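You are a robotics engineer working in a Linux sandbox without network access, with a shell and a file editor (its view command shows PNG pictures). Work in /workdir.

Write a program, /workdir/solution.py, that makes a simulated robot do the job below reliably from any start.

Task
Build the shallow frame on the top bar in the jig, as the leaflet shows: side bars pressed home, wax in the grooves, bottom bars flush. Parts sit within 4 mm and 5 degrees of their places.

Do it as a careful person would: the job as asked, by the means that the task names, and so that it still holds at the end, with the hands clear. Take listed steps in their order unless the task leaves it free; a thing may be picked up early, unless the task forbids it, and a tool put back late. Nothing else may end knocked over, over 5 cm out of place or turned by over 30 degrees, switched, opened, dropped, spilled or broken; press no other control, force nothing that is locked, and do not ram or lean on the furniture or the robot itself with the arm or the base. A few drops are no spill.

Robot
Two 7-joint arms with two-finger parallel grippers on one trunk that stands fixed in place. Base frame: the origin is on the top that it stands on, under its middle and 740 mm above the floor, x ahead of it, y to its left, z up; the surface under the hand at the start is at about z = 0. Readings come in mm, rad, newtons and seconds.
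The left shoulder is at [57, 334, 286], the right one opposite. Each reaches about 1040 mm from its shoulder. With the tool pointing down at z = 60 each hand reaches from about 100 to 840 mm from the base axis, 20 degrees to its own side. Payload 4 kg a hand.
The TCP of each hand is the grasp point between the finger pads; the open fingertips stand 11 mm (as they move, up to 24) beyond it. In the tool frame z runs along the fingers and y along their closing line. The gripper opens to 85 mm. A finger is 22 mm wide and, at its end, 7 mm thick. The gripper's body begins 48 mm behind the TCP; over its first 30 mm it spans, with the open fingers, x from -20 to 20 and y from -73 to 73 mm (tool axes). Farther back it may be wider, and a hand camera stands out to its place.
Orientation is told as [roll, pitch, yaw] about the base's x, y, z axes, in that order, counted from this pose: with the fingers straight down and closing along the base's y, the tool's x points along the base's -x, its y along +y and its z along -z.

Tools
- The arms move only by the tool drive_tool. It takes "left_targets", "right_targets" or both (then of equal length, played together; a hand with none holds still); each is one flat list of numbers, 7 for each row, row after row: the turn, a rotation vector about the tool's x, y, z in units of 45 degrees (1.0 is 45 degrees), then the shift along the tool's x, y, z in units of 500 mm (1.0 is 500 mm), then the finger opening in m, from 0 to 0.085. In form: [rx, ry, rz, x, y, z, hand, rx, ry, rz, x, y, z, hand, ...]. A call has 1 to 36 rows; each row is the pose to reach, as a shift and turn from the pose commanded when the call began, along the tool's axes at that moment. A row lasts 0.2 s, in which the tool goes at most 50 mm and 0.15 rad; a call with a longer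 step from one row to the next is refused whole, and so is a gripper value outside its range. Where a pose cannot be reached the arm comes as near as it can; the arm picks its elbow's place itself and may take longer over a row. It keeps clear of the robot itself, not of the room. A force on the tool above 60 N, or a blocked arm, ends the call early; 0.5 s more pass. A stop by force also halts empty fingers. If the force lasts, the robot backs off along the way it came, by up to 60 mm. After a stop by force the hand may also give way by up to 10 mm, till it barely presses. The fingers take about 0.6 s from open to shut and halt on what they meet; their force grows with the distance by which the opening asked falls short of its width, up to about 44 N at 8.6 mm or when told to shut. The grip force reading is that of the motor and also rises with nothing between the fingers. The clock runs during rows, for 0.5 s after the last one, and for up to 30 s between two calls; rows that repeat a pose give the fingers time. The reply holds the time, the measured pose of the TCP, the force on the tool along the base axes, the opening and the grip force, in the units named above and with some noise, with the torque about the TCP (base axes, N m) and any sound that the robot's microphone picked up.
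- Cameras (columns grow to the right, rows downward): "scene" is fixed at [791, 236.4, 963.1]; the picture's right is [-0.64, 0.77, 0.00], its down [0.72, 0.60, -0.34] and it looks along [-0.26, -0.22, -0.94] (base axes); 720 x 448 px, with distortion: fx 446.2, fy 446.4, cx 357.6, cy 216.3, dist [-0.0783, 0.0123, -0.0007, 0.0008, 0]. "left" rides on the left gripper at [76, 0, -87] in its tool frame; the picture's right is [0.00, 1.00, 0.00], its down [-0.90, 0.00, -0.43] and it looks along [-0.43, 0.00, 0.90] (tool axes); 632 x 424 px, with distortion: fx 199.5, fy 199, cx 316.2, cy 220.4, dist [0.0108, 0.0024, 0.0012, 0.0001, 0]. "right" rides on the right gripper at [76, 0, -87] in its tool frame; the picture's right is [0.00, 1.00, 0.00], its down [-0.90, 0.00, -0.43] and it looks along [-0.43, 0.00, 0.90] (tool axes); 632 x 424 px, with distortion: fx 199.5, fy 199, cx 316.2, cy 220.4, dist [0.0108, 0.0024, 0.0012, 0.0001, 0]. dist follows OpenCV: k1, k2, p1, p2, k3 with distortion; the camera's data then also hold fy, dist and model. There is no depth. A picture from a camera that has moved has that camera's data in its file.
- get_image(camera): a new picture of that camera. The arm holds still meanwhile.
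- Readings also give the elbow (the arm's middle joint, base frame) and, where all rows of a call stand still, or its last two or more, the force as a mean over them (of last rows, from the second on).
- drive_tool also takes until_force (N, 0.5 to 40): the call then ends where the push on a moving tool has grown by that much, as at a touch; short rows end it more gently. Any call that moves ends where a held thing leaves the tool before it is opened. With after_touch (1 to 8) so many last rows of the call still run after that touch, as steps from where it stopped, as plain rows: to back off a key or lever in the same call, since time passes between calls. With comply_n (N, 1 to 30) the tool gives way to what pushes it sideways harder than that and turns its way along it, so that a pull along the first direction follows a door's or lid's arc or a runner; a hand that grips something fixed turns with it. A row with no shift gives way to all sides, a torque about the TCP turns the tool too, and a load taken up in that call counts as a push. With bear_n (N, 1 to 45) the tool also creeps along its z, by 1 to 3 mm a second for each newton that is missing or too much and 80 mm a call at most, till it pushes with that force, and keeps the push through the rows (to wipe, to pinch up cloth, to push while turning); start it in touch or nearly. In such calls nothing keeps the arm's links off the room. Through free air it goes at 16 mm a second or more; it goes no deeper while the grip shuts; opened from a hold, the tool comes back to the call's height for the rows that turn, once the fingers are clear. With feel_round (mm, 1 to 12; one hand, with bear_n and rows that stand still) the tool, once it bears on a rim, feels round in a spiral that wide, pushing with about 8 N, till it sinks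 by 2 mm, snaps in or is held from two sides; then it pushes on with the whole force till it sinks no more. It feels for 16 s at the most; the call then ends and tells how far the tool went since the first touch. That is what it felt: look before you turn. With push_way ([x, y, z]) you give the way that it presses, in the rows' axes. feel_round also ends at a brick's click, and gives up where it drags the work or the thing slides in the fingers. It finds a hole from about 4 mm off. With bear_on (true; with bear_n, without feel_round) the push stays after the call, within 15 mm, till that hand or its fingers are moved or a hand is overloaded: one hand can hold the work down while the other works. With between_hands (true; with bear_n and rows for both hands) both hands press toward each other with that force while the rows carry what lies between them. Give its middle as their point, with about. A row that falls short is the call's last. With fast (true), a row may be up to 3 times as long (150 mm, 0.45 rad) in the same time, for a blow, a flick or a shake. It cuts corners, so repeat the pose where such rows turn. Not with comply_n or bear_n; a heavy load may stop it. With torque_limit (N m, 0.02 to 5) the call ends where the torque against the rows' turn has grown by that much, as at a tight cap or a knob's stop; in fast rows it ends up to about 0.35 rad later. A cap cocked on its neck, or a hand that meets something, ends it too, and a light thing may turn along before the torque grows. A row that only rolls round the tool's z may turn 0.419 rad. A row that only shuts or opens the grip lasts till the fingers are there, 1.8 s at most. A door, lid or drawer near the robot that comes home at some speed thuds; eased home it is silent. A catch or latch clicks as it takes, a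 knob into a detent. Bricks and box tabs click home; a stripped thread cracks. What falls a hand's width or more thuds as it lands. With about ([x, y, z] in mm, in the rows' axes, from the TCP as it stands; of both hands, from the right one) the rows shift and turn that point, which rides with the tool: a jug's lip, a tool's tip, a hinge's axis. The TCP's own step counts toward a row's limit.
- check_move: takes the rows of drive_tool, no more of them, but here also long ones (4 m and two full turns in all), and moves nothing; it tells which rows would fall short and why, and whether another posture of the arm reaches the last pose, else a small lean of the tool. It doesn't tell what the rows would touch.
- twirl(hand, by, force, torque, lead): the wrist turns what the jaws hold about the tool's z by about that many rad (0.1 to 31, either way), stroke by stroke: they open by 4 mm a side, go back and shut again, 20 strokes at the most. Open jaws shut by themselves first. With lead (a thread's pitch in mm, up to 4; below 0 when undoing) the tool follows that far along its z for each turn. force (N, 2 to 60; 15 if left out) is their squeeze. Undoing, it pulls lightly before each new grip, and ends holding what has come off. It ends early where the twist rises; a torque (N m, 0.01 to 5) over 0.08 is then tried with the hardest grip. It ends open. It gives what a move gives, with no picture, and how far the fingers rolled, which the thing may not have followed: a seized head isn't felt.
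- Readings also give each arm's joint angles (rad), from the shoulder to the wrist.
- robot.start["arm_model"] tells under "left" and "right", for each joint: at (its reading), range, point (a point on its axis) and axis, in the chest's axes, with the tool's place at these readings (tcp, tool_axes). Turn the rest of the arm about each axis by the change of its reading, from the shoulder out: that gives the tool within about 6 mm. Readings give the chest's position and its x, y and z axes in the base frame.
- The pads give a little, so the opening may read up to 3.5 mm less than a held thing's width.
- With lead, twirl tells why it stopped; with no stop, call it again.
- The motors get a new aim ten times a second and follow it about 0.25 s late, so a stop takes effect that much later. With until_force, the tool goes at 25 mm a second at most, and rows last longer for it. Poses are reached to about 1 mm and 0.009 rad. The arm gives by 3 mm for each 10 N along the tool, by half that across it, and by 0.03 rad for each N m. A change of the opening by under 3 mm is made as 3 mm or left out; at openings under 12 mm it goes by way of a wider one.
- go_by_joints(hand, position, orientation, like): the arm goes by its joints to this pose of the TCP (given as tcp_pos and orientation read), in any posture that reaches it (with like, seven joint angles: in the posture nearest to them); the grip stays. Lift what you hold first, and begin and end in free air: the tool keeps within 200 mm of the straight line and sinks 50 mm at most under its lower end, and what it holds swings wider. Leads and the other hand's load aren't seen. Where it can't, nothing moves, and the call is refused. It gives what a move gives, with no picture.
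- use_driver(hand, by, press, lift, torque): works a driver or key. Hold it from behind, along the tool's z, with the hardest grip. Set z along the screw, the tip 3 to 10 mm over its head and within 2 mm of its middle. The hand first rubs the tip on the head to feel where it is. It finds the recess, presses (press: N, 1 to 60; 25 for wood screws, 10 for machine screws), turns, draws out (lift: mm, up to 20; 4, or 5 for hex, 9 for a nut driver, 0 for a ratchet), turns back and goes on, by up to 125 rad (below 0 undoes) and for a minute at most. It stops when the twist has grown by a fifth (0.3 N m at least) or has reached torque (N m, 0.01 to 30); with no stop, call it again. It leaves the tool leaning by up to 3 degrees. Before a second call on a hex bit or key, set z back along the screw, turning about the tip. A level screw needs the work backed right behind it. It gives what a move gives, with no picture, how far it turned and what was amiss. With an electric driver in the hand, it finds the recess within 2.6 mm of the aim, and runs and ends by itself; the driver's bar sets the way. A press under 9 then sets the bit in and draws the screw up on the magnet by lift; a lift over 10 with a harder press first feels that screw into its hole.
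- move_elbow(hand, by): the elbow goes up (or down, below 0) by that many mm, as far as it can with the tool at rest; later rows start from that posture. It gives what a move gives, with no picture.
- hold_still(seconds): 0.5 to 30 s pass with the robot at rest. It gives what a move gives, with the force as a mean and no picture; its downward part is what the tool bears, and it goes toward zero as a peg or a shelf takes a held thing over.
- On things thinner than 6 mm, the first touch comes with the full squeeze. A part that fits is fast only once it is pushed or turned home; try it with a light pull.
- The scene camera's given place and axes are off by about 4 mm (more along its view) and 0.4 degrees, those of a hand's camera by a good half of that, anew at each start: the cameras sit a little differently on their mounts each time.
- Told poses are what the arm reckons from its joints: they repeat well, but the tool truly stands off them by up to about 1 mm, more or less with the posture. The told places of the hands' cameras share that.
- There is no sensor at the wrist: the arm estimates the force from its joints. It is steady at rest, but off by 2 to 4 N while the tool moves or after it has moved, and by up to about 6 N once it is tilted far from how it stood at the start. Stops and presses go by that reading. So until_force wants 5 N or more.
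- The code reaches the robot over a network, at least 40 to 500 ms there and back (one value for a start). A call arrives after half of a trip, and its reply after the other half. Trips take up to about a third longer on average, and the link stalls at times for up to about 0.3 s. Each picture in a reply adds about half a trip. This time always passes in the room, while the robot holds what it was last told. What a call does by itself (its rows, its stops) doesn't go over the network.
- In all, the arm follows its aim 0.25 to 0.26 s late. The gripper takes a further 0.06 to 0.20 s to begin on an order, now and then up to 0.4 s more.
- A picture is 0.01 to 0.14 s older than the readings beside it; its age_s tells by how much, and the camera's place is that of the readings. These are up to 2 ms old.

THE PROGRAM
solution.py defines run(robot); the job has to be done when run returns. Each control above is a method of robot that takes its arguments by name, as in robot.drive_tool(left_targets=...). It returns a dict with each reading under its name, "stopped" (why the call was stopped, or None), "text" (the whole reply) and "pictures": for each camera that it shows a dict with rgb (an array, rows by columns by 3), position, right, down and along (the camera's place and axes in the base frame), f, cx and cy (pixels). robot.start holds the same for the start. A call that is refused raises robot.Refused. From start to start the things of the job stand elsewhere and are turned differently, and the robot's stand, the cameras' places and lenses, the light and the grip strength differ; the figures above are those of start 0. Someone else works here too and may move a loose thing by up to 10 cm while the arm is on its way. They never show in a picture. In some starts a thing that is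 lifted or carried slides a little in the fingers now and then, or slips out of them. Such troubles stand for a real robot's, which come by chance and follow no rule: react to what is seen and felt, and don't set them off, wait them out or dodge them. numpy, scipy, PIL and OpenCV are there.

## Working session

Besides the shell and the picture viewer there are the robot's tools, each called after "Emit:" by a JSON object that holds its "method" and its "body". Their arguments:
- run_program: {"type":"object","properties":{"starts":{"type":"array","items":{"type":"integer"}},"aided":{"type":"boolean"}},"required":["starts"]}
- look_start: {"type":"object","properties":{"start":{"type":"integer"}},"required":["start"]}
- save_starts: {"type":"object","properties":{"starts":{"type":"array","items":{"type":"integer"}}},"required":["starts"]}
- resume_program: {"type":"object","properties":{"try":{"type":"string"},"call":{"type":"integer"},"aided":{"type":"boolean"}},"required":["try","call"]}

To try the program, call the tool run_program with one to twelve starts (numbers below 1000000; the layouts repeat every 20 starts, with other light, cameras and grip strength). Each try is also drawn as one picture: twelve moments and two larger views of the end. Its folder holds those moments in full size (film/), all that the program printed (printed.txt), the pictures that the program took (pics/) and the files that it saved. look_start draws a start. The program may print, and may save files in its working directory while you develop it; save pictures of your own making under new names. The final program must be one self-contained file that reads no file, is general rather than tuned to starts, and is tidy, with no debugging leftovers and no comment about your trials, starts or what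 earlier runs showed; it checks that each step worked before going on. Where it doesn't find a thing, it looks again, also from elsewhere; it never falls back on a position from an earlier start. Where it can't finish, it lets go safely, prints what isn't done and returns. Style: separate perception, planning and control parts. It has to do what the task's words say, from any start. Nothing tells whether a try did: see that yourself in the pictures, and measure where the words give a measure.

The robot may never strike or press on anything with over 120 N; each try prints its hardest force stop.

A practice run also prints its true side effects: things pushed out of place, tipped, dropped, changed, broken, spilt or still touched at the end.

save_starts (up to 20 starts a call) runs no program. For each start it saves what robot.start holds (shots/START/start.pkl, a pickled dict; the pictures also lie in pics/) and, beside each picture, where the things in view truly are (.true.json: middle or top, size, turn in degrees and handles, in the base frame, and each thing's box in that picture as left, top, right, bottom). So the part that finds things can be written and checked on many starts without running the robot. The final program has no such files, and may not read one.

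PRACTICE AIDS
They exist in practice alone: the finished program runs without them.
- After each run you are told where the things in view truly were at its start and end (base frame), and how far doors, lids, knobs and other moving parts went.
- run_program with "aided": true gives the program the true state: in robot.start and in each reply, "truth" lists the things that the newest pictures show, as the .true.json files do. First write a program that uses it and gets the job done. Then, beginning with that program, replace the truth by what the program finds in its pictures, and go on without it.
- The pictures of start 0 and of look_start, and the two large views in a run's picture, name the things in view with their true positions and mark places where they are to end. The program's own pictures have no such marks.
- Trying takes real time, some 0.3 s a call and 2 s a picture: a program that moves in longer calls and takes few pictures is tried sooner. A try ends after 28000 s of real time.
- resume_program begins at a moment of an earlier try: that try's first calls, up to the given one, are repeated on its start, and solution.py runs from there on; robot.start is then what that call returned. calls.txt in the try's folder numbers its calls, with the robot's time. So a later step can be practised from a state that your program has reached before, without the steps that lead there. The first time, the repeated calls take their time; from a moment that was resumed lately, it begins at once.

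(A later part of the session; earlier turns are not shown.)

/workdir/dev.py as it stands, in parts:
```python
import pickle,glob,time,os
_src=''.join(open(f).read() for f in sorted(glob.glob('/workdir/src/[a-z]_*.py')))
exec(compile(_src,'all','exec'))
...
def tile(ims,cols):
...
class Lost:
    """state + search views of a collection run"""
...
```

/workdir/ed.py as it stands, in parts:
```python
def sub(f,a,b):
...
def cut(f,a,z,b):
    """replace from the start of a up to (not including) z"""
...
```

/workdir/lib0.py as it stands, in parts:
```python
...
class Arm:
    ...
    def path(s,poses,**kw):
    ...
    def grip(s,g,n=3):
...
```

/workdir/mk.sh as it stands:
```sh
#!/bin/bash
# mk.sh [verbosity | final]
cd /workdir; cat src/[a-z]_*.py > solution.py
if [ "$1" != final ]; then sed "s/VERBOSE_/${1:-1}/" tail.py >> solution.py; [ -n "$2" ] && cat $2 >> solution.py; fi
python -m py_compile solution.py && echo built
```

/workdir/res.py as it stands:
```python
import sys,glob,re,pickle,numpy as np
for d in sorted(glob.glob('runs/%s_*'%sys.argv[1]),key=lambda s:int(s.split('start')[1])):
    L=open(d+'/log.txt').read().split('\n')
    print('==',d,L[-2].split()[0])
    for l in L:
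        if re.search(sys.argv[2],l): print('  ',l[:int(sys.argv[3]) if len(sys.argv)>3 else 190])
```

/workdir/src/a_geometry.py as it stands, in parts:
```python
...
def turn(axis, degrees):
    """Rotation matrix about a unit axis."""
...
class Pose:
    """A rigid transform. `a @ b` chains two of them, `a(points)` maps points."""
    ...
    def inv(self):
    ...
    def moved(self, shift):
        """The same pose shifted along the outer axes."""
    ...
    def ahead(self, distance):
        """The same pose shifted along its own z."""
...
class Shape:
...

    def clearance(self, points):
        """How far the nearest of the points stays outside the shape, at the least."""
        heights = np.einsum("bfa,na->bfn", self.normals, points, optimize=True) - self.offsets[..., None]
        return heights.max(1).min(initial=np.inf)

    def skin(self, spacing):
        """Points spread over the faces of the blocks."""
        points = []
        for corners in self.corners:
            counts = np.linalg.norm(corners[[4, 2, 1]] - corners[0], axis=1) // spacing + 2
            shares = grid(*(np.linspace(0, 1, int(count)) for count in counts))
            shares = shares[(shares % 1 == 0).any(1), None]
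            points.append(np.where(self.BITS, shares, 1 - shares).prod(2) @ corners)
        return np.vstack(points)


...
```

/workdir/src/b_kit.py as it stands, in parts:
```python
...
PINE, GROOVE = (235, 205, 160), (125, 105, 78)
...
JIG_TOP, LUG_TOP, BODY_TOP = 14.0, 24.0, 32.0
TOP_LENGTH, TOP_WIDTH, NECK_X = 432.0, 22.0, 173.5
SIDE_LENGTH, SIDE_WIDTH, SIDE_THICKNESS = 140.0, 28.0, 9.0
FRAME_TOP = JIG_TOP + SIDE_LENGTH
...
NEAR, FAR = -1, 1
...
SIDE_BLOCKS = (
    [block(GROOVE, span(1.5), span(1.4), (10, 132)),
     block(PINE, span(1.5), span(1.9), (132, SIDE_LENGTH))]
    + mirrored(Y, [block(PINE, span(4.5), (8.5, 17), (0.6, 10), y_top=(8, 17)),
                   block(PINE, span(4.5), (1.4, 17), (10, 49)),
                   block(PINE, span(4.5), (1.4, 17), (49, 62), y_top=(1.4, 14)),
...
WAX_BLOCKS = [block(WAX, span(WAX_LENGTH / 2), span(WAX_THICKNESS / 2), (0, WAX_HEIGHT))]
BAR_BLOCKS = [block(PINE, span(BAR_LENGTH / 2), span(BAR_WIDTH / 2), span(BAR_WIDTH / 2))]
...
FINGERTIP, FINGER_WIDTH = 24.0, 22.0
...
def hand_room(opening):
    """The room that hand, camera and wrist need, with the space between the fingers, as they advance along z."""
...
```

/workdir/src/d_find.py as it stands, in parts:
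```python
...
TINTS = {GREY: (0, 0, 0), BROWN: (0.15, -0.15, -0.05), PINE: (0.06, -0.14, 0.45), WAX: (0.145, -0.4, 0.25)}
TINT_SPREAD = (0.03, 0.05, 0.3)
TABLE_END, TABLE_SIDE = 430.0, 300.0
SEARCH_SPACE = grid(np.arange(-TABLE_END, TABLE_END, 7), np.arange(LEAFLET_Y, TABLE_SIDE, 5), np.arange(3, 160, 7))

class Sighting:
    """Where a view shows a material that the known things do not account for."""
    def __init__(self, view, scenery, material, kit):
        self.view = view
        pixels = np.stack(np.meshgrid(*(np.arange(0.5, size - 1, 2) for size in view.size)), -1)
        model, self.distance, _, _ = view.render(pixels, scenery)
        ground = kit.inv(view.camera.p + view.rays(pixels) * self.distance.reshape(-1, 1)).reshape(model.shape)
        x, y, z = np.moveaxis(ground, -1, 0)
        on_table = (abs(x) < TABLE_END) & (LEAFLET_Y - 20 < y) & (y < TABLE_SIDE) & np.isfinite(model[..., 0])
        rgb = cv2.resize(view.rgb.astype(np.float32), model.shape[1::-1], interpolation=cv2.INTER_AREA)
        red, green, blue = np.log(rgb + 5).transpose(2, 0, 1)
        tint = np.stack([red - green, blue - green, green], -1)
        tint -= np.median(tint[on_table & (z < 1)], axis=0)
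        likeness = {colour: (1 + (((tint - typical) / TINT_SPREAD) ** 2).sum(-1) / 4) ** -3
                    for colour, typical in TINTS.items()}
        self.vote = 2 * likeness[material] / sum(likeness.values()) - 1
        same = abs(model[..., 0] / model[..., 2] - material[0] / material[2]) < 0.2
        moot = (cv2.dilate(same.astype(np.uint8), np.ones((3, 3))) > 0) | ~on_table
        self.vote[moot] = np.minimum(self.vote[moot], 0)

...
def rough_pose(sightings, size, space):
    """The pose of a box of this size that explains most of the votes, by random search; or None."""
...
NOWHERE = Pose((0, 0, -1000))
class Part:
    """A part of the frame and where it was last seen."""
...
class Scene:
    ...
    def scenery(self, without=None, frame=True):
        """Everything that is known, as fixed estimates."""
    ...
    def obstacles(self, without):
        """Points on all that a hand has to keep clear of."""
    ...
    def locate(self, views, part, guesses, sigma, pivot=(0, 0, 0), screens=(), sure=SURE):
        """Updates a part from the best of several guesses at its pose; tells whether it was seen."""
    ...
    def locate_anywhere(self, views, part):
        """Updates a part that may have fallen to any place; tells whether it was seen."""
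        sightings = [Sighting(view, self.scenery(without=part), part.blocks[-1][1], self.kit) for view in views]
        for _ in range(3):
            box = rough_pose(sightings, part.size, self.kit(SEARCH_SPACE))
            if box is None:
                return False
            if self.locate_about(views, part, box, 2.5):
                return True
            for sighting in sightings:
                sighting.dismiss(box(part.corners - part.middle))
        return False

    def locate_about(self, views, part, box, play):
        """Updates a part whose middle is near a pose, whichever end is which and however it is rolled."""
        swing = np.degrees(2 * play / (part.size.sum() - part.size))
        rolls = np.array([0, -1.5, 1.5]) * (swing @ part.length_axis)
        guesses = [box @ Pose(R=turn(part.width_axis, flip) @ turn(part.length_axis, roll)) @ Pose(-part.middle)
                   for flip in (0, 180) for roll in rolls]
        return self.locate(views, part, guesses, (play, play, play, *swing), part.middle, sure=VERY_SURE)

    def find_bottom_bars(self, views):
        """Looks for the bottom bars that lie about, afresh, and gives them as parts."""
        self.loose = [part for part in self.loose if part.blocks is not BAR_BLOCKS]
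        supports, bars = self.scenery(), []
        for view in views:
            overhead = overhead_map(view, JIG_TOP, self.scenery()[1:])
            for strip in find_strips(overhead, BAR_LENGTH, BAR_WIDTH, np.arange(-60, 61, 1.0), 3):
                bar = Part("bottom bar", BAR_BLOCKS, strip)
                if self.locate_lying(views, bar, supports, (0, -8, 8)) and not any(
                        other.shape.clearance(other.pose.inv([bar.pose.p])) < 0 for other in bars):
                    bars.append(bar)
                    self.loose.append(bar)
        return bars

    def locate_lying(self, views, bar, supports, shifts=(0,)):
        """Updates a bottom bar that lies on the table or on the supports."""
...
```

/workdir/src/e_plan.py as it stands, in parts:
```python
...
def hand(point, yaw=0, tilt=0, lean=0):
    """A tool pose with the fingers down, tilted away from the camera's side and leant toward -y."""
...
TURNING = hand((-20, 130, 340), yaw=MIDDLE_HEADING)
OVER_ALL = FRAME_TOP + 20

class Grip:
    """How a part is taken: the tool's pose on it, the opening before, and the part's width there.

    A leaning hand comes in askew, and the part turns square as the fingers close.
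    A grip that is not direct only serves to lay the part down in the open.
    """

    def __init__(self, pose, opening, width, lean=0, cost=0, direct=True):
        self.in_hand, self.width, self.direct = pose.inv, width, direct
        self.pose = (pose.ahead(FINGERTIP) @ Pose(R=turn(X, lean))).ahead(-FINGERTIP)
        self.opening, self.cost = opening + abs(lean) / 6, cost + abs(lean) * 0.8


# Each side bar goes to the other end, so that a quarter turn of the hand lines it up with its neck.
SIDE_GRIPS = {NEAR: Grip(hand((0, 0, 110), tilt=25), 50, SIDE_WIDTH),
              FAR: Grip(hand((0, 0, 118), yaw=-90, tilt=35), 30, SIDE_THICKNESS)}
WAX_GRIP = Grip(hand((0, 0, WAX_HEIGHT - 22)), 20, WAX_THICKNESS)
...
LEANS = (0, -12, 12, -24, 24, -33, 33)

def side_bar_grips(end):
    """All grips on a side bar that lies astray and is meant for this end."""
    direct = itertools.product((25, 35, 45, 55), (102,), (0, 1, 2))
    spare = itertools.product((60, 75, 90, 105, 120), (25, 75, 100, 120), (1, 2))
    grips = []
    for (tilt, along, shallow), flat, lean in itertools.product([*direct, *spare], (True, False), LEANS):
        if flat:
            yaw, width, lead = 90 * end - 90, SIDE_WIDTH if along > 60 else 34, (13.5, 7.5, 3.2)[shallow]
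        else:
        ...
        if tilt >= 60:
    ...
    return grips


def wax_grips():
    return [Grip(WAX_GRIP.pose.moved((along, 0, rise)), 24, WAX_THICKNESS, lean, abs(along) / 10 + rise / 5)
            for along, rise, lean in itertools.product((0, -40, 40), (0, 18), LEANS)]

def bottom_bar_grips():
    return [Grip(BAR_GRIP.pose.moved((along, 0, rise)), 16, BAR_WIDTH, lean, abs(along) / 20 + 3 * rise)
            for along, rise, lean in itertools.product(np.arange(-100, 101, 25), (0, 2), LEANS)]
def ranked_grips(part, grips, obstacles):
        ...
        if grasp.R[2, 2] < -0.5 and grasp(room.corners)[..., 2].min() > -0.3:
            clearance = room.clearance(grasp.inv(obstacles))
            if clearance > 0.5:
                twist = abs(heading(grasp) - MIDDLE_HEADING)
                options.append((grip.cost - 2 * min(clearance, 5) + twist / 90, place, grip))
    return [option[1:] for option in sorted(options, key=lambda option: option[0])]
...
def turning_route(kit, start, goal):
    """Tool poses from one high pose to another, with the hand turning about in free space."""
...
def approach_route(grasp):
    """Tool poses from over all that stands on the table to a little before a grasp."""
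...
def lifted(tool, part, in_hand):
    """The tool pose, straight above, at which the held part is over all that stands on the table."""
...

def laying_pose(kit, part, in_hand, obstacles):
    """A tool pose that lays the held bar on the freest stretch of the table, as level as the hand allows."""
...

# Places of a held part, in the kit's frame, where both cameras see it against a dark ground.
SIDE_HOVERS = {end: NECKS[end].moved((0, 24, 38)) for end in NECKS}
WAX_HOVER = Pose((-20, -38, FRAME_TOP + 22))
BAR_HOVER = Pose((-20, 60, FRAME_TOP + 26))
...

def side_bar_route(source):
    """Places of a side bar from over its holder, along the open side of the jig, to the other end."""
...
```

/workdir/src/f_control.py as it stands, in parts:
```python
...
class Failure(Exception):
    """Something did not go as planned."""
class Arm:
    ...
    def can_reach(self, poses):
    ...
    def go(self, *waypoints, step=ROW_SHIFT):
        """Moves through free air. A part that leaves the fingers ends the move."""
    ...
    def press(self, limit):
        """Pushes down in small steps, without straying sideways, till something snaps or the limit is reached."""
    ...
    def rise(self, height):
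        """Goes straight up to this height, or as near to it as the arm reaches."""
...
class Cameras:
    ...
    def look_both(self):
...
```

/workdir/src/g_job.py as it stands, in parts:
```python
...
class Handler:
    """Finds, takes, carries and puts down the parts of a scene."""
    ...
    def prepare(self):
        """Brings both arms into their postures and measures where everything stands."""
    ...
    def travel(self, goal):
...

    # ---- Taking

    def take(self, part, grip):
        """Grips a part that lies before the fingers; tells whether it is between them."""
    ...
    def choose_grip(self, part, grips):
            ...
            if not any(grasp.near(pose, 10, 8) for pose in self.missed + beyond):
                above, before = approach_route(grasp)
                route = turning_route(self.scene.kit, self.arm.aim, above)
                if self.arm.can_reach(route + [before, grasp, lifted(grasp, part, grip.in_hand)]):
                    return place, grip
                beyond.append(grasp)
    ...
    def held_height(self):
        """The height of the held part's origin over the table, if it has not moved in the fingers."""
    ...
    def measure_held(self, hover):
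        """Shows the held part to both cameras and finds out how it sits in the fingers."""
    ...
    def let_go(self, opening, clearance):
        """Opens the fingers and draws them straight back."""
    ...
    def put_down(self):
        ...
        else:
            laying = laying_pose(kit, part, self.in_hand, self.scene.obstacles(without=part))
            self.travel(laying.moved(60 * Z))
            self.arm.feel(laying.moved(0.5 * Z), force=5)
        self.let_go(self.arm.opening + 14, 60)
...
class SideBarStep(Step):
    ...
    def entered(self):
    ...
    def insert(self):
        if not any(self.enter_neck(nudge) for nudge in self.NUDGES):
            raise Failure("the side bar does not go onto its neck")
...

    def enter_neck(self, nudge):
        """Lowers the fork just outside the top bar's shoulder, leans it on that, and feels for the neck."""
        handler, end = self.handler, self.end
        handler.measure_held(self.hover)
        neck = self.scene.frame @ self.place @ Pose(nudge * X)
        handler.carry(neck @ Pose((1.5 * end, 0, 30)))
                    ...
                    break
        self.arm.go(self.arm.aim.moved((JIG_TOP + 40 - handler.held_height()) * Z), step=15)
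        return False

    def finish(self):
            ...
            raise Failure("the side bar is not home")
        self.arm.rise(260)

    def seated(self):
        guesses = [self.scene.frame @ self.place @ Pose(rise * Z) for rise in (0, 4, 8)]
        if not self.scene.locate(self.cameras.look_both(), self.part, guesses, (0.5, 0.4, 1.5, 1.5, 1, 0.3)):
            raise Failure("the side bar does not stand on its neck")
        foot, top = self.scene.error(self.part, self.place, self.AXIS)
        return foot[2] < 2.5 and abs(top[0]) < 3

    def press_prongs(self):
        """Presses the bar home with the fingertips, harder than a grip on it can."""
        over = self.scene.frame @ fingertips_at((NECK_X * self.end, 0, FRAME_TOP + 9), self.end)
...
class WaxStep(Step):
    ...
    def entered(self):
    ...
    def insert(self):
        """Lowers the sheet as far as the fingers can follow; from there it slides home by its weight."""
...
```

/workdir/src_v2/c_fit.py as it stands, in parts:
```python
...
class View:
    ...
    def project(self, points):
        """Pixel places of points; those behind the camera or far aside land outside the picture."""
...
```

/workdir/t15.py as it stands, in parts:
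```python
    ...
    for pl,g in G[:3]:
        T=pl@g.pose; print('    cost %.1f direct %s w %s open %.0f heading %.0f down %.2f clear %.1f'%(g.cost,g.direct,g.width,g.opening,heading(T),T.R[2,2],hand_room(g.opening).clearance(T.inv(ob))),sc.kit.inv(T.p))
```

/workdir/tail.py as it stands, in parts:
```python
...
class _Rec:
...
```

```bash
cd /workdir; cat > /tmp/e3.py <<'EOF'
import sys; sys.path.insert(0,'/workdir')
from ed import *
# perception
sub('src/d_find.py','''        self.vote = 2 * likeness''','''        likeness[PINE] += (rgb > GLARE).all(-1)
        self.vote = 2 * likeness''')
sub('src/d_find.py','''TINT_SPREAD = (0.03, 0.05, 0.3)
''','''TINT_SPREAD = (0.03, 0.05, 0.3)
GLARE = (240, 235, 190)
''')
cut('src/d_find.py','''        rolls = np.array([0, -1.5, 1.5])''','''        guesses = [box @ Pose(R=turn(part.width_axis''','''        level = np.degrees(np.arctan2(box.R[2] @ part.width_axis, box.R[2] @ np.cross(part.width_axis, part.length_axis)))
        rolls = [(level + 45) % 90 - 45, *np.array([0, -1.5, 1.5]) * (swing @ part.length_axis)]
''')
sub('src/d_find.py','''                if self.locate_lying(views, bar, supports, (0, -8, 8)) and not any(''','''                beside = abs(self.kit.inv(strip.p)[1]) > TOP_WIDTH
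                if beside and self.locate_lying(views, bar, supports, (0, -8, 8)) and not any(''')
# planning
cut('src/e_plan.py','class Grip:','\n\n# Each side bar','''class Grip:
    """How a part is taken: the tool's pose on it, the opening before, and the part's width there.

    A hand may come in askew, leaning or skewed about the part's x; the part turns square as the fingers close.
    A grip that is not direct only serves to lay the part down in the open.
    """

    def __init__(self, pose, opening, width, lean=0, skew=0, cost=0, direct=True):
        self.in_hand, self.width, self.direct = pose.inv, width, direct
        askew = turn(pose.R[0], skew) @ turn(X, lean)
        self.pose = (pose.ahead(FINGERTIP) @ Pose(R=askew)).ahead(-FINGERTIP)
        self.opening = opening + abs(lean) / 6 + abs(skew) * 0.6
        self.cost = cost + abs(lean) * 0.8 + abs(skew) * 0.3
''')
cut('src/e_plan.py','def side_bar_grips(end):','def wax_grips','''def side_bar_tool(flat, yaw, tilt, along, depth):
    """A tool pose across the flat of a side bar or on its two faces, from deep (0) to shallow (2)."""
    lead = ((13.5, 7.5, 3.2) if flat else (16, 8, -3))[depth]
    tips = (lead - FINGER_WIDTH / 2 * abs(np.cos(np.radians(tilt))), 0, along)
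    return Pose(R=turn(Z, yaw if flat else -90)) @ hand(tips, tilt=tilt).ahead(-FINGERTIP)


def side_bar_grips(end):
    """All grips on a side bar that lies astray and is meant for this end."""
    grips = []
    for flat, tilt, depth, lean in itertools.product((True, False), (25, 35, 45, 55), (0, 1, 2), LEANS):
        width = SIDE_WIDTH if flat else SIDE_THICKNESS
        pose = side_bar_tool(flat, 90 * end - 90, tilt, 102, depth)
        grips.append(Grip(pose, width + 14, width, lean, cost=abs(tilt - 35) / 10 + 2 * depth))
    askew = [(lean, 0) for lean in LEANS] + [(0, -30), (0, 30)]
    for flat, tilt, along, depth in itertools.product((True, False), range(45, 136, 15), (25, 75, 100, 120), (1, 2)):
        width = SIDE_THICKNESS if not flat else SIDE_WIDTH if along > 60 else FORK_WIDTH
        pose, cost = side_bar_tool(flat, 0, tilt, along, depth), 8 + abs(tilt - 90) / 10 + abs(along - 75) / 25
        grips += [Grip(pose @ Pose(R=turn(Z, roll)), width + 14, width, lean, skew * flat, cost + 2 * depth, False)
                  for roll in (0, 180) for lean, skew in askew]
    return grips


''')
sub('src/e_plan.py','WAX_THICKNESS, lean, abs(along) / 10 + rise / 5)','WAX_THICKNESS, lean, cost=abs(along) / 10 + rise / 5)')
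sub('src/e_plan.py','BAR_WIDTH, lean, abs(along) / 20 + 3 * rise)','BAR_WIDTH, lean, cost=abs(along) / 20 + 3 * rise)')
sub('src/b_kit.py','SIDE_LENGTH, SIDE_WIDTH, SIDE_THICKNESS = 140.0, 28.0, 9.0','SIDE_LENGTH, SIDE_WIDTH, FORK_WIDTH, SIDE_THICKNESS = 140.0, 28.0, 34.0, 9.0')
cut('src/e_plan.py','def laying_pose(','\n\n# Places of a held part','''def laying_poses(kit, part, in_hand, obstacles):
    """Tool poses that lay the held bar on the table, as level as the hand allows, the freest stretch first.

    A side bar gets its head pointed away from the jig, from where it is easy to take.
    """
    length, room = in_hand.R @ part.length_axis, hand_room(50)
    tool = hand((0, 0, 0), tilt=np.clip(-np.degrees(np.arctan(length[2] / length[0])), -50, 30))
    if part.blocks is SIDE_BLOCKS:
        tool = Pose(R=turn(Z, 80 if tool.R[0] @ length > 0 else -100)) @ tool
    floor = min(tool(room.corners)[..., 2].min(), (tool @ in_hand)(part.corners)[:, 2].min())
    tool = tool.moved(-np.append((tool @ in_hand)(part.middle)[:2], floor))
    poses = [kit @ tool.moved((x, y, 0)) for y in (190, 210, 230) for x in (-60, -130, 10, -200, 80)]
    return sorted(poses, key=lambda pose: -min(room.clearance(pose.inv(obstacles)),
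                                               part.shape.clearance((pose @ in_hand).inv(obstacles)), 25))
''')
sub('src/e_plan.py','''def side_bar_route(source):''','''def shown_side_bar(end, in_hand):
    """The hover of a side bar; one that its own hand's camera sees edge on turns its face to the other."""
    edge_on = abs(in_hand.R[1, 0]) > 0.7
    return SIDE_HOVERS[end] @ Pose(R=turn(Z, 40 * end * edge_on))


def side_bar_route(source):''')
# job
sub('src/g_job.py','''            laying = laying_pose(kit, part, self.in_hand, self.scene.obstacles(without=part))
            self.travel(laying.moved(60 * Z))
''','''            poses = laying_poses(kit, part, self.in_hand, self.scene.obstacles(without=part))
            laying = next((pose for pose in poses if self.can_travel(pose.moved(OVER_ALL * Z), pose)), poses[0])
            self.travel(laying.moved(OVER_ALL * Z))
            self.arm.go(laying.moved(40 * Z))
''')
sub('src/g_job.py','''    # ---- Taking
''','''    def can_travel(self, goal, *further):
        return self.arm.can_reach([*turning_route(self.scene.kit, self.arm.aim, goal), *further])

    # ---- Taking
''')
sub('src/g_job.py','''                above, before = approach_route(grasp)
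                route = turning_route(self.scene.kit, self.arm.aim, above)
                if self.arm.can_reach(route + [before, grasp, lifted(grasp, part, grip.in_hand)]):
''','''                if self.can_travel(*approach_route(grasp), grasp, lifted(grasp, part, grip.in_hand)):
''')
cut('src/g_job.py','''        if not any(self.enter_neck(nudge) for nudge in self.NUDGES):''','''    def enter_neck''','''        for nudge in self.NUDGES:
            if self.enter_neck(nudge):
                self.snapped = self.arm.snapped or self.arm.press(23)
                if self.snapped or (self.look_at_neck() and self.entered()):
                    self.handler.let_go(self.arm.opening + 21, 60)
                    return
            self.arm.go(self.arm.aim.moved((JIG_TOP + 40 - self.handler.held_height()) * Z), step=15)
        raise Failure("the side bar does not go onto its neck")

''')
sub('src/g_job.py','''        self.arm.go(self.arm.aim.moved((JIG_TOP + 40 - handler.held_height()) * Z), step=15)
        return False
''','''        return False
''')
sub('src/g_job.py','''        handler.measure_held(self.hover)
        neck =''','''        handler.measure_held(shown_side_bar(end, handler.in_hand))
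        neck =''')
cut('src/g_job.py','''        self.arm.rise(260)

    def seated''','''        foot, top = self.scene.error''','''        self.arm.rise(260)
        self.handler.travel(self.scene.kit @ TURNING)

    def look_at_neck(self):
        guesses = [self.scene.frame @ self.place @ Pose(rise * Z) for rise in (0, 4, 8, 11)]
        return self.scene.locate(self.cameras.look_both(), self.part, guesses, (0.5, 0.4, 1.5, 1.5, 1, 0.3))

    def seated(self):
        if not self.look_at_neck():
            raise Failure("the side bar does not stand on its neck")
''')
EOF
python /tmp/e3.py; python - <<'EOF'
import sys; sys.path.insert(0,'/workdir')
from dev import *
p=Part('s',SIDE_BLOCKS); print(p.length_axis,p.width_axis)
for a in (20,-30,70):
    box=Pose(R=turn(Y,90)@turn(Z,a)); level=np.degrees(np.arctan2(box.R[2] @ p.width_axis, box.R[2] @ np.cross(p.width_axis, p.length_axis))); r=(level+45)%90-45
    print(a,r,(box.R@turn(p.length_axis,r))[2],(box.R@turn(p.length_axis,-r))[2])
p=Part('s',BAR_BLOCKS); print(p.length_axis,p.width_axis)
p=Part('s',WAX_BLOCKS); print(p.length_axis,p.width_axis)
print(len(side_bar_grips(1)))
EOF
```

```text
[0. 0. 1.] [0. 1. 0.]
20 -19.99999999999997 [-1.  0.  0.] [-0.77  0.64  0.  ]
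-30 30.0 [-1. -0.  0.] [-0.5  -0.87  0.  ]
70 20.0 [-0.  1.  0.] [-0.64  0.77  0.  ]
[1. 0. 0.] [0. 1. 0.]
[1. 0. 0.] [0. 0. 1.]
2184
```

```bash
cd /workdir; cat > /tmp/e4.py <<'EOF'
import sys; sys.path.insert(0,'/workdir')
from ed import *
cut('src/a_geometry.py','    def clearance(self, points):','    def skin','''    def clearance(self, points, enough):
        """How far the nearest of the points stays outside the shape, at the least; no more than is enough."""
        low, high = self.corners.min((0, 1)) - enough, self.corners.max((0, 1)) + enough
        points = points[((low < points) & (points < high)).all(1)]
        return (self.normals @ points.T - self.offsets[..., None]).max(1).min(initial=enough)

''')
sub('src/d_find.py','other.shape.clearance(other.pose.inv([bar.pose.p])) < 0','other.shape.clearance(other.pose.inv([bar.pose.p]), 1) < 0')
sub('src/e_plan.py','room.clearance(grasp.inv(obstacles))','room.clearance(grasp.inv(obstacles), 5)')
sub('src/e_plan.py','2 * min(clearance, 5)','2 * clearance')
sub('src/e_plan.py','''room.clearance(pose.inv(obstacles)),
                                               part.shape.clearance((pose @ in_hand).inv(obstacles)), 25))''','''room.clearance(pose.inv(obstacles), 25),
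                                               part.shape.clearance((pose @ in_hand).inv(obstacles), 25)))''')
sub('src/e_plan.py','''    askew = [(lean, 0) for lean in LEANS] + [(0, -30), (0, 30)]
''','')
sub('src/e_plan.py','''        grips += [Grip(pose @ Pose(R=turn(Z, roll)), width + 14, width, lean, skew * flat, cost + 2 * depth, False)
''','''        askew = [(lean, 0) for lean in LEANS] + [(0, -30), (0, 30)] * flat
        grips += [Grip(pose @ Pose(R=turn(Z, roll)), width + 14, width, lean, skew, cost + 2 * depth, direct=False)
''')
EOF
python /tmp/e4.py; sed -i 's/clearance(T.inv(ob))/clearance(T.inv(ob),9)/; s/G\[:3\]/G[:1]/' t15.py; python t15.py 029 2>&1 | cut -c1-150
cat > x_sides.py <<'EOF'

def run(robot):
    global REC; REC=_Rec(robot); h=Handler(REC); h.prepare()
    try: SideBarStep(h,FAR).run(); SideBarStep(h,NEAR).run()
    except Failure as e: print('failed',e)
EOF
./mk.sh 0 x_sides.py
```

```text
029_start100 bars 2 30886 266 t 1.4
    cost 11.8 direct False w 28.0 open 42 heading -58 down -0.92 clear 4.2 [-13.59 -19.64  68.76]
029_start101 bars 1 29786 356 t 0.6
    cost 5.0 direct True w 28.0 open 42 heading -199 down -0.62 clear 9.0 [-166.15  138.22   30.93]
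029_start102 not found
029_start104 bars 2 30886 0 t 0.6
029_start105 bars 2 30886 55 t 1.3
    cost 15.3 direct False w 28.0 open 42 heading -50 down -0.99 clear 4.9 [161.22   0.1   62.08]
029_start106 bars 2 30886 149 t 0.3
    cost 4.0 direct True w 28.0 open 42 heading 114 down -0.57 clear 9.0 [-188.68  204.67   24.53]
029_start107 bars 0 28686 554 t 1.2
    cost 3.0 direct True w 28.0 open 42 heading 32 down -0.60 clear 7.2 [ -8.64 110.19  31.26]
029_start109 bars 2 30886 322 t 1.1
    cost 4.0 direct True w 28.0 open 42 heading -92 down -1.00 clear 6.3 [ 37.5  -49.89 142.85]
029_start112 bars 1 29786 772 t 0.8
    cost 0.0 direct True w 9.0 open 23 heading 84 down -0.57 clear 9.0 [-146.58  207.99   27.08]
029_start114 bars 0 28686 579 t 1.1
    cost 1.0 direct True w 28.0 open 42 heading -239 down -0.63 clear 8.1 [-117.22  137.89   27.52]
029_start118 bars 1 29786 461 t 0.8
    cost 3.0 direct True w 28.0 open 42 heading 66 down -0.64 clear 9.0 [-106.02  173.53   28.09]
built
```

```bash
cd /workdir; cat > t22.py <<'EOF'
from dev import *
import sys
L=Lost(sys.argv[1]); sc=L.scene; p=L.part; p.pose=NOWHERE; vs=[L.views[i] for i in (2,0,3,1,4,5)]
print([sc.kit.inv(b.pose.p) for b in sc.find_bottom_bars(vs[:2])],sc.kit.p)
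S=[Sighting(v,sc.scenery(without=p),PINE,sc.kit) for v in vs]
box=rough_pose(S,p.size,sc.kit(SEARCH_SPACE)); print(box.p,box.R,L.truth[:2])
print(sc.locate_about(vs,p,box,2.5),p.pose.p)
ims=[]
for v,s in zip(vs,S):
    im=v.rgb[:,:,::-1].copy(); m=cv2.resize((s.vote>0.3).astype(np.uint8),tuple(int(x) for x in v.size)); cv2.drawContours(im,cv2.findContours(m,cv2.RETR_LIST,cv2.CHAIN_APPROX_NONE)[0],-1,(0,255,0),1)
    for q in v.project(box(p.corners-p.middle)): cv2.circle(im,tuple(int(x) for x in q),1,(0,0,255),-1)
    ims.append(cv2.resize(im,None,fx=.8,fy=.8))
cv2.imwrite('v/a.png',tile(ims,3))
EOF
rm -f v/a.png; python t22.py 029_start102
```

```text
[] [579.47  32.07   0.  ]
[540.11 155.8   15.57] [[ 0.21 -0.17  0.96]
 [-0.84  0.46  0.27]
 [-0.49 -0.87 -0.05]] [{'name': 'frame side bar', 'centre': [815.0, -35.0, 78.0], 'size': [9.0, 34.0, 140.0], 'yaw': -90.0, 'tilt': 0, 'foot_top_z': [8.0, 148.0]}, {'name': 'frame side bar', 'centre': [380.0, 74.0, 260.0], 'size': [9.0, 34.0, 140.0], 'yaw': 1.0, 'tilt': 25, 'foot_top_z': [194.0, 326.0]}]
False [    0.     0. -1000.]
```

View /workdir/v/a.png

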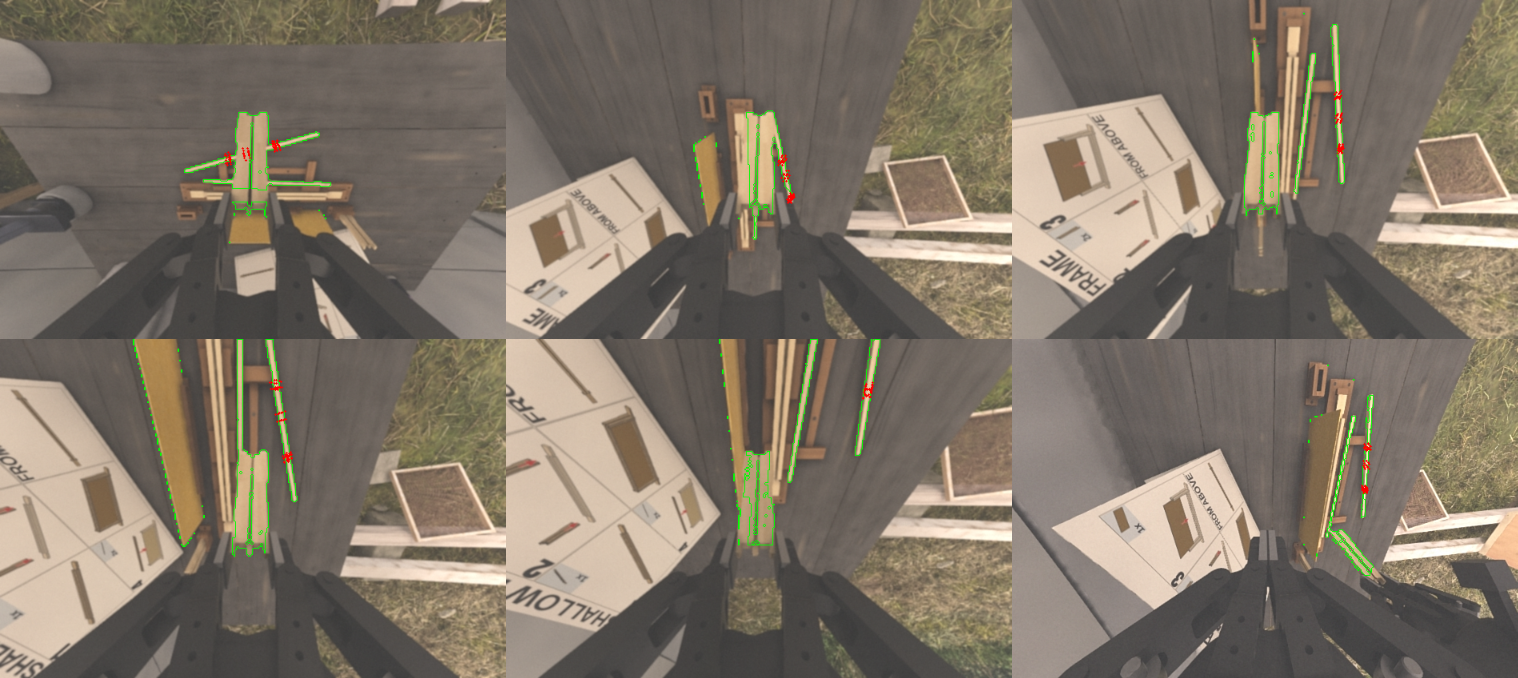

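Emit:
{"method": "run_program", "body": {"starts": [44,1,3,12,34,18,23,38], "aided": true}}

```text
start 44: the program ran to its end; ended at 102 s after 70 calls; force stops 0; side effects: none; picture: runs/034_start44/film.png
truly, at the start (base frame, mm): wax foundation sheet middle [580.0, -37.0, 70.0], turned 180.0 degrees; frame bottom bar middle [533.0, 152.0, 4.0], turned -173.0 degrees; frame bottom bar middle [580.0, 77.0, 18.0], turned 180.0 degrees; frame side bar middle [815.0, -35.0, 78.0], turned -90.0 degrees; frame side bar middle [345.0, -35.0, 78.0], turned -90.0 degrees; leaflet middle [471.0, -268.0, 133.0], turned -169.0 degrees; frame top bar middle [580.0, 32.0, 23.0], turned 180.0 degrees
truly, at the end (base frame, mm): wax foundation sheet middle [580.0, -37.0, 70.0], turned 180.0 degrees; frame bottom bar middle [533.0, 152.0, 4.0], turned -173.0 degrees; frame bottom bar middle [580.0, 77.0, 18.0], turned 180.0 degrees; frame side bar middle [407.0, 32.0, 84.0], turned -180.0 degrees; frame side bar middle [754.0, 32.0, 84.0], turned 0.0 degrees; leaflet middle [471.0, -268.0, 133.0], turned -169.0 degrees; frame top bar middle [580.0, 32.0, 23.0], turned 180.0 degrees

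start 1: the program ran to its end; ended at 120 s after 70 calls; force stops 0; side effects: none; picture: runs/034_start1/film.png
truly, at the start (base frame, mm): wax foundation sheet middle [580.0, -37.0, 70.0], turned 180.0 degrees; frame bottom bar middle [667.0, 128.0, 16.0], turned 176.0 degrees; frame bottom bar middle [580.0, 77.0, 18.0], turned 180.0 degrees; frame side bar middle [815.0, -35.0, 78.0], turned -90.0 degrees; frame side bar middle [345.0, -35.0, 78.0], turned -90.0 degrees; leaflet middle [521.0, -251.0, 133.0], turned -163.0 degrees; frame top bar middle [580.0, 32.0, 23.0], turned 180.0 degrees
truly, at the end (base frame, mm): wax foundation sheet middle [580.0, -37.0, 70.0], turned 180.0 degrees; frame bottom bar middle [667.0, 128.0, 16.0], turned 176.0 degrees; frame bottom bar middle [580.0, 77.0, 18.0], turned 180.0 degrees; frame side bar middle [406.0, 32.0, 84.0], turned -180.0 degrees; frame side bar middle [753.0, 32.0, 84.0], turned 0.0 degrees; leaflet middle [521.0, -251.0, 133.0], turned -163.0 degrees; frame top bar middle [580.0, 32.0, 23.0], turned -180.0 degrees

start 3: the program ran to its end; ended at 108 s after 69 calls; force stops 0; side effects: none; picture: runs/034_start3/film.png
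truly, at the start (base frame, mm): wax foundation sheet middle [580.0, -37.0, 70.0], turned 180.0 degrees; frame bottom bar middle [556.0, 165.0, 12.0], turned 165.0 degrees; frame bottom bar middle [580.0, 77.0, 18.0], turned 180.0 degrees; frame side bar middle [815.0, -35.0, 78.0], turned -90.0 degrees; frame side bar middle [345.0, -35.0, 78.0], turned -90.0 degrees; leaflet middle [611.0, -259.0, 133.0], turned -172.0 degrees; frame top bar middle [580.0, 32.0, 23.0], turned 180.0 degrees
truly, at the end (base frame, mm): wax foundation sheet middle [580.0, -37.0, 70.0], turned 180.0 degrees; frame bottom bar middle [556.0, 165.0, 12.0], turned 165.0 degrees; frame bottom bar middle [580.0, 77.0, 18.0], turned 180.0 degrees; frame side bar middle [406.0, 32.0, 84.0], turned -180.0 degrees; frame side bar middle [753.0, 32.0, 84.0], turned 0.0 degrees; leaflet middle [611.0, -259.0, 133.0], turned -172.0 degrees; frame top bar middle [580.0, 32.0, 23.0], turned 180.0 degrees

start 12: the program ran to its end; ended at 105 s after 68 calls; force stops 0; side effects: none; picture: runs/034_start12/film.png
truly, at the start (base frame, mm): wax foundation sheet middle [480.0, -37.0, 70.0], turned 180.0 degrees; frame bottom bar middle [452.0, 164.0, 4.0], turned 171.0 degrees; frame bottom bar middle [480.0, 77.0, 18.0], turned 180.0 degrees; frame side bar middle [715.0, -35.0, 78.0], turned -90.0 degrees; frame side bar middle [245.0, -35.0, 78.0], turned -90.0 degrees; leaflet middle [418.0, -263.0, 133.0], turned 159.0 degrees; frame top bar middle [480.0, 32.0, 23.0], turned 180.0 degrees
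truly, at the end (base frame, mm): wax foundation sheet middle [480.0, -37.0, 70.0], turned 180.0 degrees; frame bottom bar middle [452.0, 164.0, 4.0], turned 171.0 degrees; frame bottom bar middle [480.0, 77.0, 18.0], turned 180.0 degrees; frame side bar middle [306.0, 32.0, 84.0], turned -180.0 degrees; frame side bar middle [653.0, 32.0, 84.0], turned 0.0 degrees; leaflet middle [418.0, -263.0, 133.0], turned 159.0 degrees; frame top bar middle [480.0, 32.0, 23.0], turned -180.0 degrees

start 34: the program ran to its end; ended at 103 s after 67 calls; force stops 0; side effects: none; picture: runs/034_start34/film.png
truly, at the start (base frame, mm): wax foundation sheet middle [480.0, -37.0, 70.0], turned 180.0 degrees; frame bottom bar middle [521.0, 159.0, 4.0], turned 170.0 degrees; frame bottom bar middle [480.0, 74.0, 18.0], turned 180.0 degrees; frame side bar middle [715.0, -35.0, 78.0], turned -90.0 degrees; frame side bar middle [245.0, -35.0, 78.0], turned -90.0 degrees; leaflet middle [506.0, -256.0, 133.0], turned 179.0 degrees; frame top bar middle [480.0, 32.0, 23.0], turned 180.0 degrees
truly, at the end (base frame, mm): wax foundation sheet middle [480.0, -37.0, 70.0], turned 180.0 degrees; frame bottom bar middle [521.0, 159.0, 4.0], turned 170.0 degrees; frame bottom bar middle [480.0, 74.0, 18.0], turned 180.0 degrees; frame side bar middle [307.0, 32.0, 84.0], turned -180.0 degrees; frame side bar middle [654.0, 32.0, 84.0], turned 0.0 degrees; leaflet middle [506.0, -256.0, 133.0], turned 179.0 degrees; frame top bar middle [480.0, 32.0, 23.0], turned -180.0 degrees

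start 18: the program ran to its end; ended at 92 s after 63 calls; force stops 0; side effects: none; picture: runs/034_start18/film.png
truly, at the start (base frame, mm): wax foundation sheet middle [530.0, -37.0, 70.0], turned 180.0 degrees; frame bottom bar middle [532.0, 165.0, 4.0], turned 175.0 degrees; frame bottom bar middle [530.0, 77.0, 18.0], turned 180.0 degrees; frame side bar middle [765.0, -35.0, 78.0], turned -90.0 degrees; frame side bar middle [295.0, -35.0, 78.0], turned -90.0 degrees; leaflet middle [475.0, -246.0, 133.0], turned -162.0 degrees; frame top bar middle [530.0, 32.0, 23.0], turned 180.0 degrees
truly, at the end (base frame, mm): wax foundation sheet middle [530.0, -37.0, 70.0], turned 180.0 degrees; frame bottom bar middle [532.0, 165.0, 4.0], turned 175.0 degrees; frame bottom bar middle [530.0, 77.0, 18.0], turned 180.0 degrees; frame side bar middle [357.0, 32.0, 84.0], turned -180.0 degrees; frame side bar middle [704.0, 32.0, 84.0], turned 0.0 degrees; leaflet middle [475.0, -246.0, 133.0], turned -162.0 degrees; frame top bar middle [530.0, 32.0, 23.0], turned 180.0 degrees

start 23: the program ran to its end; ended at 138 s after 84 calls; force stops 0; side effects: none; picture: runs/034_start23/film.png
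truly, at the start (base frame, mm): wax foundation sheet middle [580.0, -37.0, 70.0], turned 180.0 degrees; frame bottom bar middle [556.0, 165.0, 12.0], turned 165.0 degrees; frame bottom bar middle [580.0, 77.0, 18.0], turned 180.0 degrees; frame side bar middle [815.0, -35.0, 78.0], turned -90.0 degrees; frame side bar middle [345.0, -35.0, 78.0], turned -90.0 degrees; frame top bar middle [580.0, 32.0, 23.0], turned 180.0 degrees; leaflet middle [611.0, -259.0, 133.0], turned -172.0 degrees
truly, at the end (base frame, mm): wax foundation sheet middle [580.0, -37.0, 70.0], turned 180.0 degrees; frame bottom bar middle [556.0, 165.0, 12.0], turned 165.0 degrees; frame bottom bar middle [580.0, 77.0, 18.0], turned 180.0 degrees; frame side bar middle [407.0, 32.0, 84.0], turned -180.0 degrees; frame side bar middle [754.0, 32.0, 84.0], turned 0.0 degrees; leaflet middle [611.0, -259.0, 133.0], turned -172.0 degrees; frame top bar middle [580.0, 32.0, 23.0], turned 180.0 degrees
70#37 enter_neck -> False (0,)

start 38: the program ran to its end; ended at 101 s after 65 calls; force stops 0; side effects: none; picture: runs/034_start38/film.png
truly, at the start (base frame, mm): wax foundation sheet middle [530.0, -37.0, 70.0], turned 180.0 degrees; frame bottom bar middle [532.0, 166.0, 4.0], turned 175.0 degrees; frame bottom bar middle [530.0, 77.0, 18.0], turned 180.0 degrees; frame side bar middle [765.0, -35.0, 78.0], turned -90.0 degrees; frame side bar middle [295.0, -35.0, 78.0], turned -90.0 degrees; leaflet middle [475.0, -246.0, 133.0], turned -162.0 degrees; frame top bar middle [530.0, 32.0, 23.0], turned 180.0 degrees
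truly, at the end (base frame, mm): wax foundation sheet middle [530.0, -37.0, 70.0], turned 180.0 degrees; frame bottom bar middle [532.0, 166.0, 4.0], turned 175.0 degrees; frame bottom bar middle [530.0, 77.0, 18.0], turned 180.0 degrees; frame side bar middle [357.0, 32.0, 84.0], turned -180.0 degrees; frame side bar middle [704.0, 32.0, 84.0], turned 0.0 degrees; leaflet middle [475.0, -246.0, 133.0], turned -162.0 degrees; frame top bar middle [530.0, 32.0, 23.0], turned -180.0 degrees
```

```bash
cd /workdir; python res.py 034 'locate_held' 175 | grep -v == | cut -c1-6,38-; echo; for d in runs/034_*; do awk '/measure_held ->/{n=0} /drive_tool/{n++} /enter_neck ->/{printf "%d ",n}' $d/log.txt; echo -n "| "; done; echo; for d in runs/031_* runs/028_*; do awk '/measure_held ->/{n=0} /drive_tool/{n++} /enter_neck ->/{printf "%d ",n}' $d/log.txt; echo -n "| "; done; echo; grep -E "^(5[5-9]|6[0-9]|70)#" runs/034_start23/log.txt | grep -v " locate -> " | cut -c1-190
```

```text
   50# sup 0.95 centre [753.5  55.  118.6] rel [175.7  23.9  48.7] [-0.08, -1.67, -0.14] | [754.0, 56.0, 118.0] y0.0 t2 z[48.0, 188.0]
   96# sup 0.97 centre [407.2  54.6 119.6] rel [-173.2   22.6   49.6] [-0.36, 0.27, -40.21] | [407.0, 55.0, 119.0] y140.0 t0 z[50.0, 189.0]
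   47# sup 0.93 centre [750.9  55.6 121.3] rel [172.3  23.7  51.2] [-0.08, -0.19, 0.04] | [752.0, 55.0, 120.0] y0.0 t1 z[51.0, 190.0]
   87# sup 0.94 centre [403.8  54.  119.7] rel [-175.9   21.7   49.8] [-0.53, 0.3, -40.75] | [405.0, 54.0, 121.0] y140.0 t0 z[51.0, 191.0]
   46# sup 0.97 centre [655.1  56.5 119. ] rel [177.3  24.   49.2] [0.01, -2.72, 0.13] | [654.0, 56.0, 119.0] y0.0 t2 z[49.0, 189.0]
   86# sup 0.97 centre [306.1  55.3 120.7] rel [-174.9   23.5   50.8] [-0.05, 0.22, -40.53] | [305.0, 55.0, 121.0] y140.0 t0 z[51.0, 190.0]
   44# sup 0.97 centre [704.3  59.3 123. ] rel [175.4  23.5  53. ] [-0.36, -0.91, -0.04] | [704.0, 56.0, 122.0] y0.0 t0 z[52.0, 192.0]
   75# sup 0.95 centre [353.9  55.2 120.2] rel [-176.5   20.3   50.3] [-0.21, 0.35, -40.52] | [354.0, 53.0, 120.0] y140.0 t0 z[51.0, 190.0]
   50# sup 0.94 centre [752.1  53.9 122.7] rel [173.2  22.8  52.8] [-0.46, -0.17, -0.13] | [753.0, 55.0, 122.0] y0.0 t0 z[53.0, 192.0]
   73# sup 0.95 centre [752.3  54.4 115.9] rel [173.8  23.5  46. ] [-0.06, -0.31, -0.16] | [753.0, 56.0, 116.0] y0.0 t0 z[46.0, 186.0]
   116r sup 0.92 centre [404.6  52.9 120.7] rel [-174.4   21.8   50.9] [0.09, 0.08, -40.49] | [405.0, 54.0, 121.0] y140.0 t0 z[51.0, 190.0]
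   47# sup 0.95 centre [651.   57.8 120.2] rel [174.2  24.7  50.2] [-0.19, -2.42, -0.03] | [652.0, 56.0, 120.0] y0.0 t2 z[50.0, 189.0]
   85# sup 0.95 centre [305.1  55.  113.1] rel [-176.    21.1   43.3] [-1.51, 0.73, -40.3] | [305.0, 54.0, 113.0] y140.0 t2 z[43.0, 184.0]
   44# sup 0.95 centre [702.4  58.4 121.3] rel [175.2  25.2  51.4] [-0.34, -2.43, -0.09] | [702.0, 57.0, 120.0] y0.0 t3 z[50.0, 190.0]
   80# sup 0.93 centre [356.7  57.1 118.2] rel [-175.1   24.1   48.3] [-0.68, 0.42, -40.38] | [356.0, 57.0, 119.0] y140.0 t1 z[49.0, 189.0]
   45# sup 0.92 centre [752.7  58.6 122.2] rel [172.9  25.2  52.1] [-0.35, -0.32, 0.12] | [753.0, 57.0, 122.0] y0.0 t0 z[52.0, 192.0]
   84# sup 0.94 centre [405.9  54.9 121.6] rel [-174.6   22.4   52. ] [-0.25, 0.52, -40.33] | [406.0, 55.0, 122.0] y140.0 t1 z[52.0, 192.0]

4 4 | 4 4 | 4 4 | 12 4 4 | 4 4 | 4 4 | 4 4 | 4 4 | 
4 5 4 | 4 4 | 4 4 | 4 4 | 5 4 4 | 4 4 | 4 4 | 4 4 | 4 4 | 4 4 | 4 4 | 4 4 | 4 4 | 4 4 | 4 5 4 | 4 3 4 | 4 4 | 4 4 | 
56#27     drive_tool [755.3, 30.6, 137.3] [  0.2 -24.7  -0.1] f [0.7, 1.1, 1.0] m [-0.21, 0.02, -0.12] w 28.1  [755.0, 32.0, 97.0] y0.0 t0 z[28.0, 167.0]
57#28     drive_tool [753.1, 30.8, 137.7] [  0.2 -24.7  -0.1] f [0.7, 3.3, 1.7] m [-0.46, 0.12, -0.3] w 28.1  [753.0, 32.0, 86.0] y0.0 t0 z[16.0, 155.0]
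59#29     drive_tool [753.3, 30.5, 131.4] [  0.2 -24.7  -0.1] f [-1.0, 1.6, 1.9] m [-0.21, -0.08, -0.07] w 28.1 TOUCH [753.0, 32.0, 86.0] y0.0 t0 z[16.0, 155.0]
60#30     drive_tool [752.7, 31.6, 137.0] [  0.1 -24.8  -0.1] f [0.5, -1.9, 2.7] m [0.12, 0.15, -0.02] w 28.1  [753.0, 33.0, 91.0] y0.0 t0 z[21.0, 161.0]
62#31     drive_tool [753.0, 31.3, 131.5] [  0.1 -24.7  -0.1] f [-0.3, 0.9, 1.9] m [-0.25, 0.01, -0.16] w 28.1 TOUCH [753.0, 33.0, 86.0] y0.0 t0 z[16.0, 155.0]
63#32     drive_tool [752.8, 30.0, 137.3] [  0.3 -24.7  -0.2] f [0.4, 1.2, 1.0] m [-0.11, 0.04, -0.09] w 28.1  [753.0, 31.0, 91.0] y0.0 t0 z[21.0, 161.0]
64#33     drive_tool [753.3, 30.3, 131.5] [  0.2 -24.7  -0.1] f [-1.0, 0.4, 2.9] m [-0.13, -0.01, 0.0] w 28.1 TOUCH [753.0, 31.0, 86.0] y0.0 t0 z[16.0, 155.0]
66#34     drive_tool [752.9, 31.7, 136.8] [  0.  -24.7  -0.1] f [-0.5, 1.4, 1.8] m [-0.34, -0.06, -0.19] w 28.1  [753.0, 33.0, 91.0] y0.0 t0 z[21.0, 161.0]
67#35     drive_tool [753.0, 32.1, 131.5] [ -0.1 -24.6   0. ] f [0.7, -1.9, 2.7] m [-0.16, 0.13, -0.08] w 28.1 TOUCH [753.0, 33.0, 86.0] y0.0 t0 z[16.0, 155.0]
68#36     drive_tool [753.3, 29.8, 137.6] [  0.4 -24.5  -0.1] f [0.0, 2.0, 2.0] m [-0.12, 0.15, -0.17] w 28.1  [753.0, 31.0, 92.0] y0.0 t0 z[22.0, 162.0]
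70#37     drive_tool [754.0, 29.7, 131.4] [  0.3 -24.5  -0.2] f [-0.6, -0.4, 3.2] m [0.27, 0.16, -0.01] w 28.1 TOUCH [753.0, 31.0, 86.0] y0.0 t1 z[16.0, 155.0]
70#37 enter_neck -> False (0,)
```

```bash
cd /workdir; (cat x_drop.py; echo "KINDS=['s1','s2','s1','s2','w b1','w b2']") > x_tmp.py; ./mk.sh 0 x_tmp.py
```

```text
built
```

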